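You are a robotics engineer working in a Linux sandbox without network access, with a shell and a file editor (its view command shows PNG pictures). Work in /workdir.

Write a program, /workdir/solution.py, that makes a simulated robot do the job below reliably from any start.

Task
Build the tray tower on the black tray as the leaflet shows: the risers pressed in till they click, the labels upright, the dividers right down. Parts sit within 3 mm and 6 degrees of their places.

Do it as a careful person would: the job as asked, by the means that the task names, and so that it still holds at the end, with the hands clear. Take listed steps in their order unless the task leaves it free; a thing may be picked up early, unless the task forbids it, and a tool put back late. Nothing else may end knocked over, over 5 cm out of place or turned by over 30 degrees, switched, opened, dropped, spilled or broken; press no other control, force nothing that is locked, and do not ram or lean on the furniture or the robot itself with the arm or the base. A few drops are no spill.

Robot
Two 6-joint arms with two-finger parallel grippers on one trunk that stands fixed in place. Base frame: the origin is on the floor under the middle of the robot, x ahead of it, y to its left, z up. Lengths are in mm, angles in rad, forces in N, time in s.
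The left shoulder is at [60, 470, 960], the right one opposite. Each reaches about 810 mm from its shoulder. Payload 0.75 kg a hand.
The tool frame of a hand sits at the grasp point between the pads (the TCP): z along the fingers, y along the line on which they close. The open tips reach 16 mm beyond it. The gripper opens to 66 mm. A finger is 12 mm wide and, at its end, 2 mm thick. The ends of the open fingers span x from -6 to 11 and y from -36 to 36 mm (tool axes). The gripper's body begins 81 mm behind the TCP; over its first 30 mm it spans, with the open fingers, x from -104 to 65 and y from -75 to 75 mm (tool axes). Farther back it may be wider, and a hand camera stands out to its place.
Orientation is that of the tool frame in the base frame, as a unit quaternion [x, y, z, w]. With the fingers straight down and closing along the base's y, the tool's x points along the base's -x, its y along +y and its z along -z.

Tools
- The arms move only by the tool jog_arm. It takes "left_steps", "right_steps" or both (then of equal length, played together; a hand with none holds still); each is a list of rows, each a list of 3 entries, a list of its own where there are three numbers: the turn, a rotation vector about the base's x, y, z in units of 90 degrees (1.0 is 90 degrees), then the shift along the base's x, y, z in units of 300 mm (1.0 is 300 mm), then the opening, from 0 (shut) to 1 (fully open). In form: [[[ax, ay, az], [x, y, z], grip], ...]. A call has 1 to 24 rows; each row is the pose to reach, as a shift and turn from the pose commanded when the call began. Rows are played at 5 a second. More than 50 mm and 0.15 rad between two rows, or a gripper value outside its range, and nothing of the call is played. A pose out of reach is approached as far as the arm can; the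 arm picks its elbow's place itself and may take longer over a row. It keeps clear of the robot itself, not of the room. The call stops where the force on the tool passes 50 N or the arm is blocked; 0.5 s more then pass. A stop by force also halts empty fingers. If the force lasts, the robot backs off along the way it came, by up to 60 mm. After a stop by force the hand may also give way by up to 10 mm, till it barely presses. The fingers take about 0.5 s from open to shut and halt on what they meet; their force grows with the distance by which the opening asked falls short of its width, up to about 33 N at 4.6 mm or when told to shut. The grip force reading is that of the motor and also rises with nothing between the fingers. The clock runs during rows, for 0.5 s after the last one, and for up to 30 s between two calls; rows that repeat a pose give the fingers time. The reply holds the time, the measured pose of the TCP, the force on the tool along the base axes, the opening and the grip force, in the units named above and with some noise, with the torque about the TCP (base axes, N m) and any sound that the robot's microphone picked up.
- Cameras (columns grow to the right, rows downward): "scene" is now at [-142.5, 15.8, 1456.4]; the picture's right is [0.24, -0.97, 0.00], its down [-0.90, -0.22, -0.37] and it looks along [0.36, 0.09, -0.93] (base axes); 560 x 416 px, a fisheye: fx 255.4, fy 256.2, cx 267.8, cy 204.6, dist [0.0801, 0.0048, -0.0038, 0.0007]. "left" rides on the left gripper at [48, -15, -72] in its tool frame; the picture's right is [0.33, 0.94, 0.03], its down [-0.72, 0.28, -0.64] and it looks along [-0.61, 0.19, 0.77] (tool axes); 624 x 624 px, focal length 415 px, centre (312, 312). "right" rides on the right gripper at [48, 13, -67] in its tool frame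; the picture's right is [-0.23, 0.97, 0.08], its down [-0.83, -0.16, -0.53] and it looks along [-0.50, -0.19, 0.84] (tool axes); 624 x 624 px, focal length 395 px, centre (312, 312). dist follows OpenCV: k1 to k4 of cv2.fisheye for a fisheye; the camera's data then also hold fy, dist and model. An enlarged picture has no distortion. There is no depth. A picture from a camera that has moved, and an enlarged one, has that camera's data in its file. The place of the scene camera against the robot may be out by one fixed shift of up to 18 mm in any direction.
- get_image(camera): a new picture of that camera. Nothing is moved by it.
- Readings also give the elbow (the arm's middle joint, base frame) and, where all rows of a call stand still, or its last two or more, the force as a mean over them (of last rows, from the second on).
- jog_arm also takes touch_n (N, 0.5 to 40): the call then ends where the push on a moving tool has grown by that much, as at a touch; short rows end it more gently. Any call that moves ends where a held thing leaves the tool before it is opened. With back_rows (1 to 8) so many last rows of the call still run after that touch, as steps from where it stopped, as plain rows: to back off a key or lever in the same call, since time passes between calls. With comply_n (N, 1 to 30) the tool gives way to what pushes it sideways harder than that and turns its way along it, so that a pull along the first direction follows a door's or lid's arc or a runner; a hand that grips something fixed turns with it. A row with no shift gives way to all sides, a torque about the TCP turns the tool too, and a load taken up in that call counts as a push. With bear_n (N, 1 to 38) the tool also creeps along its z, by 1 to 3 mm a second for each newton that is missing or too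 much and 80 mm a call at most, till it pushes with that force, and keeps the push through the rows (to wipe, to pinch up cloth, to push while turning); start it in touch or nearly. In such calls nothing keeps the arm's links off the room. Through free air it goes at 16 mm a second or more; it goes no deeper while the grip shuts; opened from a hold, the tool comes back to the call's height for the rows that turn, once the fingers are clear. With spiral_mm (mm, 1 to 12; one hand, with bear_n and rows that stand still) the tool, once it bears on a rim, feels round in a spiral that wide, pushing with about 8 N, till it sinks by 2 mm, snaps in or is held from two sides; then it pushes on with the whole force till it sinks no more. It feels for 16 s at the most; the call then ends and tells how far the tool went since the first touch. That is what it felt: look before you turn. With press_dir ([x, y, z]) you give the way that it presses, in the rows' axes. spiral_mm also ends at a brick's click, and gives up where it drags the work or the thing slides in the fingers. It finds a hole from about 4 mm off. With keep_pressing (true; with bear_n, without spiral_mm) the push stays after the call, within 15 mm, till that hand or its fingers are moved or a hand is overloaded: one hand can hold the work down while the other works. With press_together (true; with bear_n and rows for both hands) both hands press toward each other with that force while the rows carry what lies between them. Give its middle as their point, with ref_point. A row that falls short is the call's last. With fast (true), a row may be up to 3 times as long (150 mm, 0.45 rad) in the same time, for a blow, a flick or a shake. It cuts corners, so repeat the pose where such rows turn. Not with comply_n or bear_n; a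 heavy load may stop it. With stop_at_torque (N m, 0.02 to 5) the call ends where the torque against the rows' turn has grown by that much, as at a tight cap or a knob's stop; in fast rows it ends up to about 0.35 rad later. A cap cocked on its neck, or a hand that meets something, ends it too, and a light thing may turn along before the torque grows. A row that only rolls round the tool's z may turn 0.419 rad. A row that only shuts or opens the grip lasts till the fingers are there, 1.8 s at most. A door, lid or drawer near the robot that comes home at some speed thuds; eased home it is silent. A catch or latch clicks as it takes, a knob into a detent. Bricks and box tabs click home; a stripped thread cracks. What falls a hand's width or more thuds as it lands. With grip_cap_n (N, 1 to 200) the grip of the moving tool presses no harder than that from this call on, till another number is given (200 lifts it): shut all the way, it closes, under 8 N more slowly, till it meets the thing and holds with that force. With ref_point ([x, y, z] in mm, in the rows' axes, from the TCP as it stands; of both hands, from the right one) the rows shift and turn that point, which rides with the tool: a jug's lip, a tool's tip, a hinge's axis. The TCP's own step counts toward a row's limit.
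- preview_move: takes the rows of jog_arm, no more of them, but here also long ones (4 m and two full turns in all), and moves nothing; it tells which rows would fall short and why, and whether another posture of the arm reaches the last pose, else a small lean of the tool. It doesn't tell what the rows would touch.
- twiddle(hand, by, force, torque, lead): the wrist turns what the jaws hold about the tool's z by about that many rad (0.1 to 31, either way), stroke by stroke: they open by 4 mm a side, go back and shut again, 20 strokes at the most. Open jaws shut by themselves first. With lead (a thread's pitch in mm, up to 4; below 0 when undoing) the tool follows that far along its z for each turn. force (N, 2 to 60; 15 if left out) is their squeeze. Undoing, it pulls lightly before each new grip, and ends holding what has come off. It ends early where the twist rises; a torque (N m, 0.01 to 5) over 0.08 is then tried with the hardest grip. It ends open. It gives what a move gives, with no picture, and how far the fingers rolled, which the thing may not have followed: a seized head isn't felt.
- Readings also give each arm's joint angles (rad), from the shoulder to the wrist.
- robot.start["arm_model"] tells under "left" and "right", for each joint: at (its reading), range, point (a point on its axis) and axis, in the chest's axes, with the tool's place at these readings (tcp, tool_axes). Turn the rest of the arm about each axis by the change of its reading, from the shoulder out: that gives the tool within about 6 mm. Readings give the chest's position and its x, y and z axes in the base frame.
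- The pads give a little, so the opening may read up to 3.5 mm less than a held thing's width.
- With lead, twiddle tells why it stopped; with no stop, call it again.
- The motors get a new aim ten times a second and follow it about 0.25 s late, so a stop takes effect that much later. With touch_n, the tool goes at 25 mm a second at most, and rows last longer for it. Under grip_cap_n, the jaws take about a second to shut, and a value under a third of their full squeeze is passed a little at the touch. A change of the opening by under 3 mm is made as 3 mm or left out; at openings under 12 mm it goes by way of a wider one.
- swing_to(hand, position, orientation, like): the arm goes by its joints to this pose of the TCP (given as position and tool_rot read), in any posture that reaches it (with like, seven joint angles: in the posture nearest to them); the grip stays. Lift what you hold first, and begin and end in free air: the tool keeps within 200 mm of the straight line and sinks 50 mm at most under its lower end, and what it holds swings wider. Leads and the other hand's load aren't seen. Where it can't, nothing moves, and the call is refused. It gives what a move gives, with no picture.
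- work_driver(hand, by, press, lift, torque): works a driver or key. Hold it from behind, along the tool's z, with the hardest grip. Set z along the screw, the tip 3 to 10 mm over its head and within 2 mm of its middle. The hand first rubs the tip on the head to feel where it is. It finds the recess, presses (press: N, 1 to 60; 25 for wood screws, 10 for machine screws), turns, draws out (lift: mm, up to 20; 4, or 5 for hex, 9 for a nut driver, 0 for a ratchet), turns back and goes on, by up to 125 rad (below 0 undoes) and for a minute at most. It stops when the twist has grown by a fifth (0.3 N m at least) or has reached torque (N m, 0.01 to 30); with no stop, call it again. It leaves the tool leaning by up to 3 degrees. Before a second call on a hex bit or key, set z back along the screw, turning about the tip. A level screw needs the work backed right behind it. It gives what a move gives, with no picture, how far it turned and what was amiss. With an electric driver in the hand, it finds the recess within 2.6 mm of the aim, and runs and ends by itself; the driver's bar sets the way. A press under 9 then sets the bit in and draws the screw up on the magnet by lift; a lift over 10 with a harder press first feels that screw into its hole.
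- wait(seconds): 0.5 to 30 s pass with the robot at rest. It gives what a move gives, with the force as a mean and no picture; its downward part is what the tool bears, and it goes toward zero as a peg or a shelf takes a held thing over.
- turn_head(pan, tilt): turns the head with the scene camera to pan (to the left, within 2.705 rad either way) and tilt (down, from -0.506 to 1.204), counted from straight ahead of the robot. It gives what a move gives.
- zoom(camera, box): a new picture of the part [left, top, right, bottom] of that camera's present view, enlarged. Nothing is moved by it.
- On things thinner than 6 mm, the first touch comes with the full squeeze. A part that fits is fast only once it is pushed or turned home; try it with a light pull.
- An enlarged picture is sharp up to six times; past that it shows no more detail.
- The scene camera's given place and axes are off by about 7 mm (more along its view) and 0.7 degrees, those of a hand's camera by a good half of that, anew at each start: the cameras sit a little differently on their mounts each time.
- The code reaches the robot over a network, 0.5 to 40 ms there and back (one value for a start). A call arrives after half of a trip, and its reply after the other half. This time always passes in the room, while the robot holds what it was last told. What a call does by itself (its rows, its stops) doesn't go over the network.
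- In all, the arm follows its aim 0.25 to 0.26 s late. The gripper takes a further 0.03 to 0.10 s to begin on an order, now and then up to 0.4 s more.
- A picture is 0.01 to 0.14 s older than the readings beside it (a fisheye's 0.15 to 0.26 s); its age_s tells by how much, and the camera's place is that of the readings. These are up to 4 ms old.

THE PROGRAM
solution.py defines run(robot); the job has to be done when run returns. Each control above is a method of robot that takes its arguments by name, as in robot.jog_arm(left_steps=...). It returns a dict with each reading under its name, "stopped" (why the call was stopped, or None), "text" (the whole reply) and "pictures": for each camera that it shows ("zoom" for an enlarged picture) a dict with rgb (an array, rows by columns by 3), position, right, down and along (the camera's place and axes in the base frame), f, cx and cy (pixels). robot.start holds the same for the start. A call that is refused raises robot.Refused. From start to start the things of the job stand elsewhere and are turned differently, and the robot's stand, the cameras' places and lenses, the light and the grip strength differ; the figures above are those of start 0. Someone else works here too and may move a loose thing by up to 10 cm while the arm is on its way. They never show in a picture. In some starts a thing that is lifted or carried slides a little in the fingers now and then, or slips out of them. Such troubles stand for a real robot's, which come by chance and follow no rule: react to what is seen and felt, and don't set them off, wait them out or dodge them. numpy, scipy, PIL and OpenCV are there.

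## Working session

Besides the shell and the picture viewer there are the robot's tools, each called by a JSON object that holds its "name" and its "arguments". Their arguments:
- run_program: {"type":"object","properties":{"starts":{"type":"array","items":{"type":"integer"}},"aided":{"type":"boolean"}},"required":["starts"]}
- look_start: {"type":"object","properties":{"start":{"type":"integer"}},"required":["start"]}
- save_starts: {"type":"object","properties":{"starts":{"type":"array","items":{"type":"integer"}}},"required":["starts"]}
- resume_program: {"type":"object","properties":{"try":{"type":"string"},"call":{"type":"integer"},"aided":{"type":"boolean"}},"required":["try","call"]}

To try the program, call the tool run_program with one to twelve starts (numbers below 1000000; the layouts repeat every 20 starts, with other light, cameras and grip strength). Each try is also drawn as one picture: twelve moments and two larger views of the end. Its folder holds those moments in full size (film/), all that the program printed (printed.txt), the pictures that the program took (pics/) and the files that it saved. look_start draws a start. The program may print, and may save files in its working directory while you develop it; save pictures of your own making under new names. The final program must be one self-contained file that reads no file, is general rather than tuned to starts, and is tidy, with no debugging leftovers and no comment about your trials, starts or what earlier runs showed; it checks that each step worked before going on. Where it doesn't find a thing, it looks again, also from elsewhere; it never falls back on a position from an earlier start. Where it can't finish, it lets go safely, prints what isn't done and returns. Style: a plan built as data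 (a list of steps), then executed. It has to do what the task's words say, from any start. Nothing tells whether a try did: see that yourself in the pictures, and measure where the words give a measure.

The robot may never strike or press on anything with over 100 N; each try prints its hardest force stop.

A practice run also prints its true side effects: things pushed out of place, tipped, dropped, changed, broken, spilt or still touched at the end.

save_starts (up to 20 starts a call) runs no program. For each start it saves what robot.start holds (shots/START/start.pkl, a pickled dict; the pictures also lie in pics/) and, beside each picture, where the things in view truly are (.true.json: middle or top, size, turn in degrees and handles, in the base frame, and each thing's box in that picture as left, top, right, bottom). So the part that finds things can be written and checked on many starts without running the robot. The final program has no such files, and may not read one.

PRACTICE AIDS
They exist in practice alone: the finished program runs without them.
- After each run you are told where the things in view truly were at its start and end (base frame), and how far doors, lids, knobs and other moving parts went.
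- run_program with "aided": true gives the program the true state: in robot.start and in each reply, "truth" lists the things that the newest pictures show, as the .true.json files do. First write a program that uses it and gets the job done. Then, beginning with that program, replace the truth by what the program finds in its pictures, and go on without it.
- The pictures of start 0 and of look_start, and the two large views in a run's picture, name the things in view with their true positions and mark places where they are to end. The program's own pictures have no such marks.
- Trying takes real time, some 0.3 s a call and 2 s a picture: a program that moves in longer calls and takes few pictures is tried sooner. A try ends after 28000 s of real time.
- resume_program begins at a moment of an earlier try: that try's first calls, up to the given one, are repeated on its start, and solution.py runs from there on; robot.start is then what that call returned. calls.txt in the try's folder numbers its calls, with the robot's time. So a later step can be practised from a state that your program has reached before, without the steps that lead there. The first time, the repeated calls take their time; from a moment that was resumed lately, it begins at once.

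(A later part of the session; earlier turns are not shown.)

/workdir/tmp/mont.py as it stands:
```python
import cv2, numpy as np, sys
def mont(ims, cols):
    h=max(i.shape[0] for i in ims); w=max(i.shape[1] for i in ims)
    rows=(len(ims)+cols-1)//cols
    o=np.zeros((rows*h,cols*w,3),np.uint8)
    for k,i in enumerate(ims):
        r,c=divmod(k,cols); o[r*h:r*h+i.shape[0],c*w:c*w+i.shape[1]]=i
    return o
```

```bash
cd /workdir; ls -R runs | head -60; cut -c1-600 runs/003_start0/printed.txt | head -120; cat runs/003_start0/calls.txt | cut -c1-200
```

```text
runs:
003_start0

runs/003_start0:
calls.txt
film
film.png
pics
printed.txt
solution.py

runs/003_start0/film:
00_0s.png
01_0s.png
02_5s.png
03_5s.png
04_5s.png
05_5s.png
06_5s.png
07_5s.png
08_5s.png
09_5s.png
10_5s.png
11_5s.png

runs/003_start0/pics:
000_left.json
000_left.png
000_right.json
000_right.png
000_scene.json
000_scene.png
004_scene.json
004_scene.png
005_zoom.json
005_zoom.png
006_zoom.json
006_zoom.png
007_zoom.json
007_zoom.png
008_zoom.json
008_zoom.png
009_zoom.json
009_zoom.png
['Refused', 'start']
time_s: 3.8
left_position: [230.3, 558.5, 1078.0]
left_tool_rot: [0.0, 1.0, -0.006, -0.008]
left_force: [1.6, -0.2, -3.9]
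left_moment: [0.14, -0.15, 0.02]
left_grip_width: 66.0
left_gripper_force: 0.0
left_joint angles: [-0.483, -0.538, 0.0, 2.011, 0.003, 1.689, -0.483]
left_elbow: [-30.8, 422.0, 1247.9]
right_position: [198.1, -592.9, 1084.8]
right_tool_rot: [-0.003, 1.0, 0.006, -0.004]
right_force: [-2.2, 2.0, -5.1]
right_moment: [-0.13, -0.18, 0.01]
right_grip_width: 66.0
right_gripper_force: 0.0
right_joint angles: [-0.73, -0.562, 0.0, 2.004, 0.002, 1.716, -0.737]
right_elbow: [-22.1, -396.8, 1246.1]
left joints allow a turn about the tool's z of: [2.443, -3.491]
right joints allow a turn about the tool's z of: [3.665, -2.269]
chest position: [0.1, 0.2, 960.0]
chest axes: [[1.0, 0.0, 0.0], [0.0, 1.0, 0.0], [0.0, 0.0, 1.0]]
head pan, tilt: [0.241, 1.19] dict_keys(['stopped', 'text', 'time_s', 'left_position', 'left_tool_rot', 'left_force', 'left_moment', 'left_grip_width', 'left_gripper_force', 'left_joint angles', 'left_elbow', 'right_position', 'right_tool_rot', 'right_force', 'right_moment', 'right_grip_width', 'right_gripper_force', 'right_joint angles', 'right_elbow', "left joints allow a turn about the tool's z of", "right joints allow a turn about the tool's z of", 'chest position', 'chest axes', 'head pan, tilt', 'truth', 'pictures']) dict_keys([])
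time_s: 5.1
left_position: [230.2, 558.5, 1078.5]
left_tool_rot: [0.0, 1.0, -0.005, -0.007]
left_force: [-0.5, 0.2, -3.9]
left_moment: [0.05, -0.22, 0.01]
left_grip_width: 66.0
left_gripper_force: 0.0
left_joint angles: [-0.482, -0.539, 0.0, 2.009, 0.003, 1.691, -0.483]
left_elbow: [-30.8, 422.0, 1247.9]
right_position: [197.8, -593.4, 1085.0]
right_tool_rot: [-0.003, 1.0, 0.006, -0.004]
right_force: [-2.8, 3.3, -5.0]
right_moment: [-0.17, -0.14, -0.05]
right_grip_width: 66.0
right_gripper_force: 0.1
right_joint angles: [-0.733, -0.562, 0.0, 2.002, 0.002, 1.716, -0.74]
right_elbow: [-21.0, -396.8, 1246.0]
chest position: [0.1, 0.2, 960.0]
chest axes: [[1.0, 0.0, 0.0], [0.0, 1.0, 0.0], [0.0, 0.0, 1.0]]
head pan, tilt: [-0.002, 0.852] dict_keys([])
taken
3.24 times; it has an f, cx and cy of its own {'position': array([-1.1160e+02, -1.0000e-01,  1.4841e+03]), 'right': array([-0.0013, -1.    ,  0.    ]), 'down': array([-0.7523,  0.001 , -0.6588]), 'along': array([ 0.6588, -0.0008, -0.7523]), 'f': 826.3, 'cx': 271.7, 'cy': 471.2, 'age_s': 0.247, 'rgb': (560, 560, 3)} 0.5258238315582275
1.72 times; it has an f, cx and cy of its own {'position': array([-1.1160e+02, -1.0000e-01,  1.4841e+03]), 'right': array([-0.0013, -1.    ,  0.    ]), 'down': array([-0.7523,  0.001 , -0.6588]), 'along': array([ 0.6588, -0.0008, -0.7523]), 'f': 440.2, 'cx': 274.5, 'cy': 235.8, 'age_s': 0.243, 'rgb': (560, 560, 3)} 0.48934340476989746
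4.57 times; it has an f, cx and cy of its own {'position': array([-1.1160e+02, -1.0000e-01,  1.4841e+03]), 'right': array([-0.0013, -1.    ,  0.    ]), 'down': array([-0.7523,  0.001 , -0.6588]), 'along': array([ 0.6588, -0.0009, -0.7523]), 'f': 1166.1, 'cx': 269.1, 'cy': 277.9, 'age_s': 0.24, 'rgb': (560, 560, 3)} 0.4790613651275635
4.23 times; it has an f, cx and cy of its own {'position': array([-1.1160e+02, -1.0000e-01,  1.4841e+03]), 'right': array([-0.0013, -1.    ,  0.    ]), 'down': array([-0.7523,  0.001 , -0.6588]), 'along': array([ 0.6588, -0.0009, -0.7523]), 'f': 1080.6, 'cx': 635.1, 'cy': 278.1, 'age_s': 0.237, 'rgb': (560, 560, 3)} 0.4823765754699707
4.10 times; it has an f, cx and cy of its own {'position': array([-1.1160e+02, -1.0000e-01,  1.4841e+03]), 'right': array([-0.0013, -1.    ,  0.    ]), 'down': array([-0.7523,  0.001 , -0.6588]), 'along': array([ 0.6588, -0.0009, -0.7523]), 'f': 1047.2, 'cx': -132.7, 'cy': 277.9, 'age_s': 0.223, 'rgb': (560, 560, 3)} 0.44989967346191406
[{'name': 'memo tray', 'centre': [629.0, 70.0, 768.0], 'size': [192.0, 225.0, 37.0], 'yaw': -89.0, 'tilt': 0, 'foot_top_z': [749.0, 786.0]}, {'name': 'memo tray', 'centre': [592.0, 342.0, 768.0], 'size': [192.0, 225.0, 37.0], 'yaw': -89.0, 'tilt': 0, 'foot_top_z': [749.0, 786.0]}, {'name': 'pen tray', 'centre': [535.0, -149.0, 764.0], 'size': [192.0, 219.0, 30.0], 'yaw': -90.0, 'tilt': 0, 'foot_top_z': [749.0, 779.0]}, {'name': 'label plate', 'centre': [432.0, 482.0, 768.0], 'size': [56.0, 3.0, 26.0], 'yaw': 71.0, 'tilt': 0, 'foot_top_z': [755.0, 781.0]}, {'name': 'label plate', 'centre': [467
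1 3.8 s jog_arm
2 5.1 s turn_head
3 5.1 s get_image
4 5.1 s zoom
5 5.1 s zoom
6 5.2 s zoom
7 5.2 s zoom
8 5.2 s zoom
```

```bash
cd /workdir; cat > tmp/m.py <<'E'
#!/usr/bin/env python3
# usage: m.py out cols scale files...
import sys,cv2
sys.path.insert(0,'/workdir/tmp')
from mont import *
out,cols,sc=sys.argv[1],int(sys.argv[2]),float(sys.argv[3])
ims=[]
for f in sys.argv[4:]:
    im=cv2.imread(f)
    if im is None: print('missing',f); continue
    im=cv2.resize(im,None,fx=sc,fy=sc,interpolation=cv2.INTER_CUBIC if sc>1 else cv2.INTER_AREA)
    p=f.split('/')
    cv2.putText(im,(p[-3] if len(p)>2 else '')+' '+p[-1][:-4],(4,14),0,0.45,(0,255,255),1)
    ims.append(im)
cv2.imwrite(out,mont(ims,cols))
E
chmod +x tmp/m.py; tmp/m.py tmp/a.png 3 1 runs/003_start0/pics/00[4-9]*.png; tmp/m.py tmp/b.png 1 2.5 runs/003_start0/pics/005*.png
```

```text
(no output)
```

View /workdir/tmp/a.png

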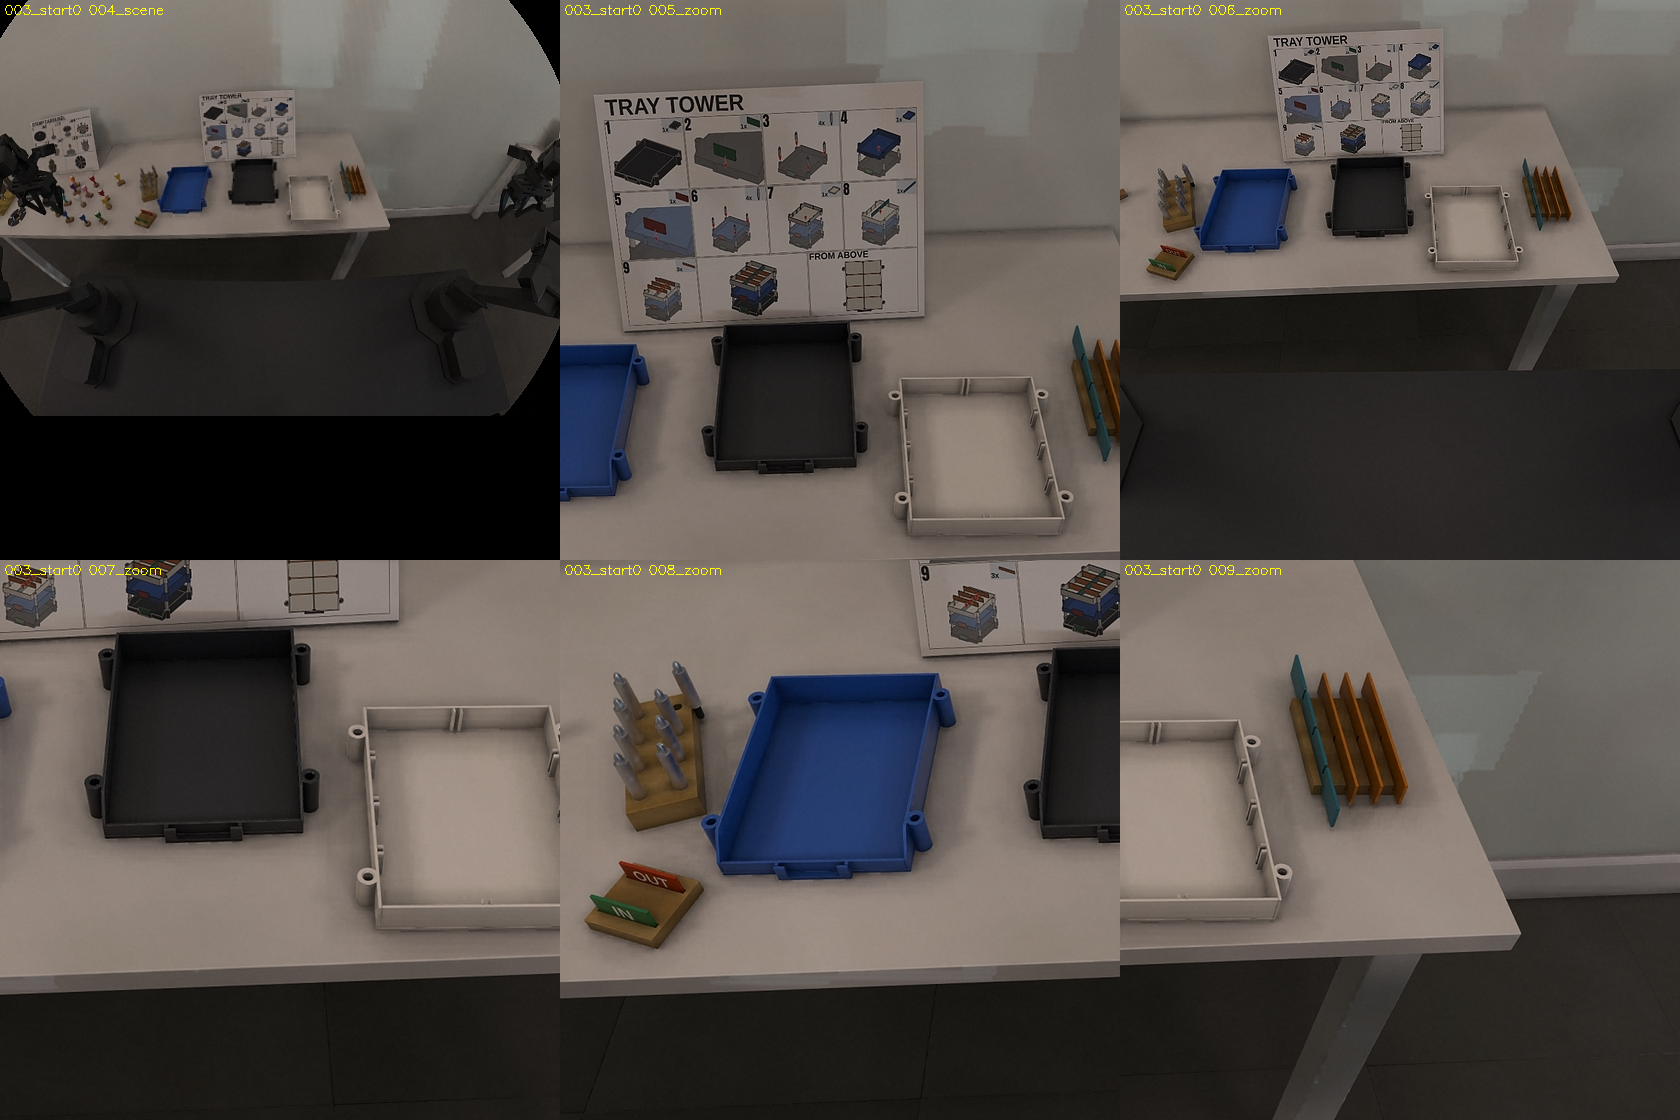

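View /workdir/runs/003_start0/film.png

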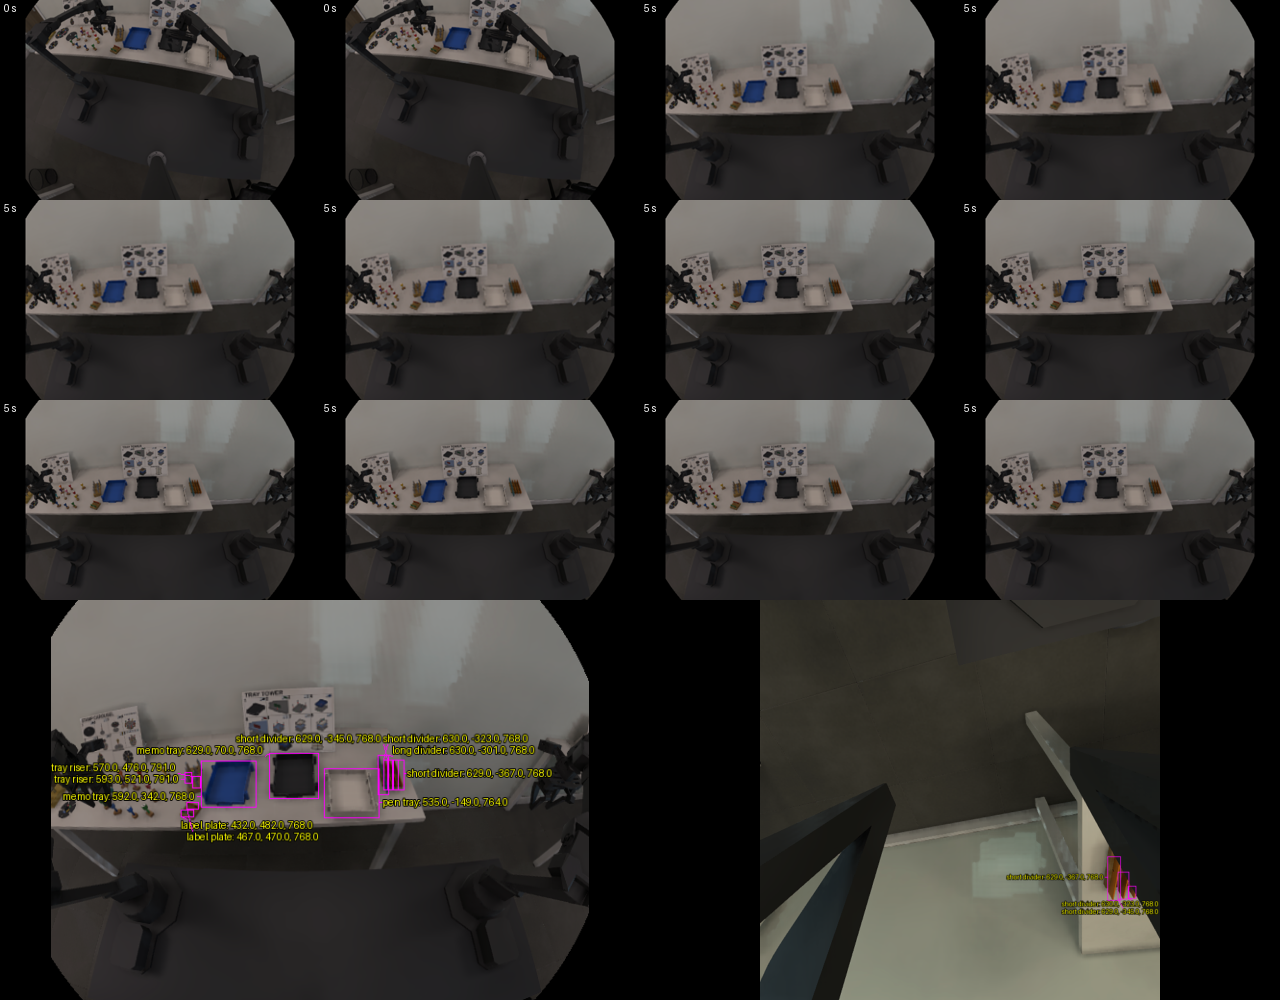

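```bash
cd /workdir; cat > solution.py <<'E'
import numpy as np, pickle, time, json
def proj(p,X):
    d=np.asarray(X,float)-p['position']
    x,y,z=d@p['right'],d@p['down'],d@p['along']
    r=np.hypot(x,y); th=np.arctan2(r,z); k=p['dist']
    td=th*(1+k[0]*th**2+k[1]*th**4+k[2]*th**6+k[3]*th**8)
    return np.array([p['cx']+p['f']*td*x/r, p['cy']+p['fy']*td*y/r])
def run(robot):
    s=robot.start
    L=np.array([120,700,1080])-np.array(s['left_position']); R=np.array([120,-700,1080])-np.array(s['right_position'])
    n=20
    r=robot.jog_arm(left_steps=[[[0,0,0],list(L*(i+1)/n/300),1] for i in range(n)], right_steps=[[[0,0,0],list(R*(i+1)/n/300),1] for i in range(n)])
    r=robot.turn_head(pan=0,tilt=0.85)
    r=robot.get_image(camera='scene')
    p=r['pictures']['scene']; T=r['truth']
    json.dump(T,open('truth.json','w'))
    def z(X,h):
        u=proj(p,X); robot.zoom(camera='scene',box=[int(u[0]-h),int(u[1]-h),int(u[0]+h),int(u[1]+h)])
    mean=lambda n: np.mean([t['centre'] for t in T if n in t['name']],0)
    b=np.array(T[0]['centre'])
    z(b+[200,0,100],60)
    z(mean('riser'),42); z(mean('label'),42); z(mean('divider'),42)
    z(b,170)
    for t in T[:3]: z(t['centre'],55)
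E
```

```text
(no output)
```

{"name": "run_program", "arguments": {"starts": [0,1,2], "aided": true}}

```text
start 0: the program ran to its end; ended at 6 s after 11 calls; force stops 0; side effects: none; picture: runs/004_start0/film.png
truly, at the start (base frame, mm): memo tray middle [629.0, 70.0, 768.0], turned -89.0 degrees; memo tray middle [592.0, 342.0, 768.0], turned -89.0 degrees; pen tray middle [535.0, -149.0, 764.0], turned -90.0 degrees; label plate middle [432.0, 482.0, 768.0], turned 71.0 degrees; label plate middle [467.0, 470.0, 768.0], turned 71.0 degrees; long divider middle [630.0, -301.0, 768.0], turned -1.0 degrees; short divider middle [630.0, -323.0, 768.0], turned -1.0 degrees; short divider middle [629.0, -345.0, 768.0], turned -1.0 degrees; short divider middle [629.0, -367.0, 768.0], turned -1.0 degrees; tray riser middle [558.0, 509.0, 791.0], turned 109.0 degrees; tray riser middle [593.0, 521.0, 791.0], turned 109.0 degrees; tray riser middle [628.0, 534.0, 791.0], turned 109.0 degrees; tray riser middle [663.0, 546.0, 791.0], turned 34.0 degrees; tray riser middle [570.0, 476.0, 791.0], turned 109.0 degrees; tray riser middle [605.0, 488.0, 791.0], turned -22.0 degrees; tray riser middle [640.0, 500.0, 791.0], turned -98.0 degrees
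truly, at the end (base frame, mm): memo tray middle [629.0, 70.0, 768.0], turned -89.0 degrees; memo tray middle [592.0, 342.0, 768.0], turned -89.0 degrees; pen tray middle [535.0, -149.0, 764.0], turned -90.0 degrees; label plate middle [432.0, 482.0, 768.0], turned 71.0 degrees; label plate middle [467.0, 470.0, 768.0], turned 71.0 degrees; long divider middle [630.0, -301.0, 768.0], turned -1.0 degrees; short divider middle [630.0, -323.0, 768.0], turned -1.0 degrees; short divider middle [629.0, -345.0, 768.0], turned -1.0 degrees; short divider middle [629.0, -367.0, 768.0], turned -1.0 degrees; tray riser middle [558.0, 509.0, 791.0], turned 109.0 degrees; tray riser middle [593.0, 521.0, 791.0], turned 109.0 degrees; tray riser middle [628.0, 534.0, 791.0], turned 109.0 degrees; tray riser middle [663.0, 546.0, 791.0], turned 34.0 degrees; tray riser middle [570.0, 476.0, 791.0], turned 109.0 degrees; tray riser middle [605.0, 488.0, 791.0], turned -22.0 degrees; tray riser middle [640.0, 500.0, 791.0], turned -98.0 degrees

start 1: the program ran to its end; ended at 6 s after 11 calls; force stops 0; side effects: none; picture: runs/004_start1/film.png
truly, at the start (base frame, mm): memo tray middle [411.0, -52.0, 775.0], turned -104.0 degrees; memo tray middle [485.0, 182.0, 775.0], turned -100.0 degrees; pen tray middle [368.0, -285.0, 771.0], turned -103.0 degrees; label plate middle [423.0, 409.0, 775.0], turned 65.0 degrees; label plate middle [384.0, 427.0, 775.0], turned 65.0 degrees; long divider middle [382.0, -511.0, 775.0], turned -15.0 degrees; short divider middle [389.0, -486.0, 775.0], turned -15.0 degrees; short divider middle [402.0, -437.0, 775.0], turned -15.0 degrees; short divider middle [395.0, -461.0, 775.0], turned -15.0 degrees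; tray riser middle [541.0, 358.0, 802.0], turned 8.0 degrees; tray riser middle [583.0, 349.0, 802.0], turned 149.0 degrees; tray riser middle [625.0, 340.0, 802.0], turned 2.0 degrees; tray riser middle [666.0, 331.0, 802.0], turned -6.0 degrees; tray riser middle [533.0, 319.0, 802.0], turned -95.0 degrees; tray riser middle [574.0, 310.0, 802.0], turned -7.0 degrees; tray riser middle [616.0, 300.0, 802.0], turned 41.0 degrees
truly, at the end (base frame, mm): memo tray middle [411.0, -52.0, 775.0], turned -104.0 degrees; memo tray middle [485.0, 182.0, 775.0], turned -100.0 degrees; pen tray middle [368.0, -285.0, 771.0], turned -103.0 degrees; label plate middle [423.0, 409.0, 775.0], turned 65.0 degrees; label plate middle [384.0, 427.0, 775.0], turned 65.0 degrees; long divider middle [382.0, -511.0, 775.0], turned -15.0 degrees; short divider middle [389.0, -486.0, 775.0], turned -15.0 degrees; short divider middle [402.0, -437.0, 775.0], turned -15.0 degrees; short divider middle [395.0, -461.0, 775.0], turned -15.0 degrees; tray riser middle [541.0, 358.0, 802.0], turned 8.0 degrees; tray riser middle [583.0, 349.0, 802.0], turned 149.0 degrees; tray riser middle [625.0, 340.0, 802.0], turned 2.0 degrees; tray riser middle [666.0, 331.0, 802.0], turned -6.0 degrees; tray riser middle [533.0, 319.0, 802.0], turned -95.0 degrees; tray riser middle [574.0, 310.0, 802.0], turned -7.0 degrees; tray riser middle [616.0, 300.0, 802.0], turned 41.0 degrees

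start 2: the program ran to its end; ended at 6 s after 11 calls; force stops 0; side effects: none; picture: runs/004_start2/film.png
truly, at the start (base frame, mm): memo tray middle [438.0, -58.0, 776.0], turned -125.0 degrees; memo tray middle [445.0, 177.0, 776.0], turned -104.0 degrees; pen tray middle [377.0, -297.0, 773.0], turned -102.0 degrees; label plate middle [478.0, 380.0, 776.0], turned 103.0 degrees; label plate middle [514.0, 388.0, 776.0], turned 103.0 degrees; long divider middle [427.0, -433.0, 776.0], turned -7.0 degrees; short divider middle [424.0, -455.0, 776.0], turned -7.0 degrees; short divider middle [421.0, -477.0, 776.0], turned -7.0 degrees; short divider middle [418.0, -499.0, 776.0], turned -7.0 degrees; tray riser middle [595.0, 393.0, 800.0], turned 75.0 degrees; tray riser middle [631.0, 383.0, 800.0], turned 4.0 degrees; tray riser middle [666.0, 373.0, 800.0], turned 75.0 degrees; tray riser middle [702.0, 363.0, 800.0], turned 174.0 degrees; tray riser middle [585.0, 359.0, 800.0], turned 75.0 degrees; tray riser middle [621.0, 349.0, 800.0], turned -17.0 degrees; tray riser middle [657.0, 339.0, 800.0], turned 75.0 degrees
truly, at the end (base frame, mm): memo tray middle [438.0, -58.0, 776.0], turned -125.0 degrees; memo tray middle [445.0, 177.0, 776.0], turned -104.0 degrees; pen tray middle [377.0, -297.0, 773.0], turned -102.0 degrees; label plate middle [478.0, 380.0, 776.0], turned 103.0 degrees; label plate middle [514.0, 388.0, 776.0], turned 103.0 degrees; long divider middle [427.0, -433.0, 776.0], turned -7.0 degrees; short divider middle [424.0, -455.0, 776.0], turned -7.0 degrees; short divider middle [421.0, -477.0, 776.0], turned -7.0 degrees; short divider middle [418.0, -499.0, 776.0], turned -7.0 degrees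; tray riser middle [595.0, 393.0, 800.0], turned 75.0 degrees; tray riser middle [631.0, 383.0, 800.0], turned 4.0 degrees; tray riser middle [666.0, 373.0, 800.0], turned 75.0 degrees; tray riser middle [702.0, 363.0, 800.0], turned 174.0 degrees; tray riser middle [585.0, 359.0, 800.0], turned 75.0 degrees; tray riser middle [621.0, 349.0, 800.0], turned -17.0 degrees; tray riser middle [657.0, 339.0, 800.0], turned 75.0 degrees
```

```bash
cd /workdir; tmp/m.py tmp/a.png 3 1 runs/004_start{0,1,2}/pics/005*.png runs/004_start{0,1,2}/pics/006*.png runs/004_start{0,1,2}/pics/008*.png
```

```text
(no output)
```

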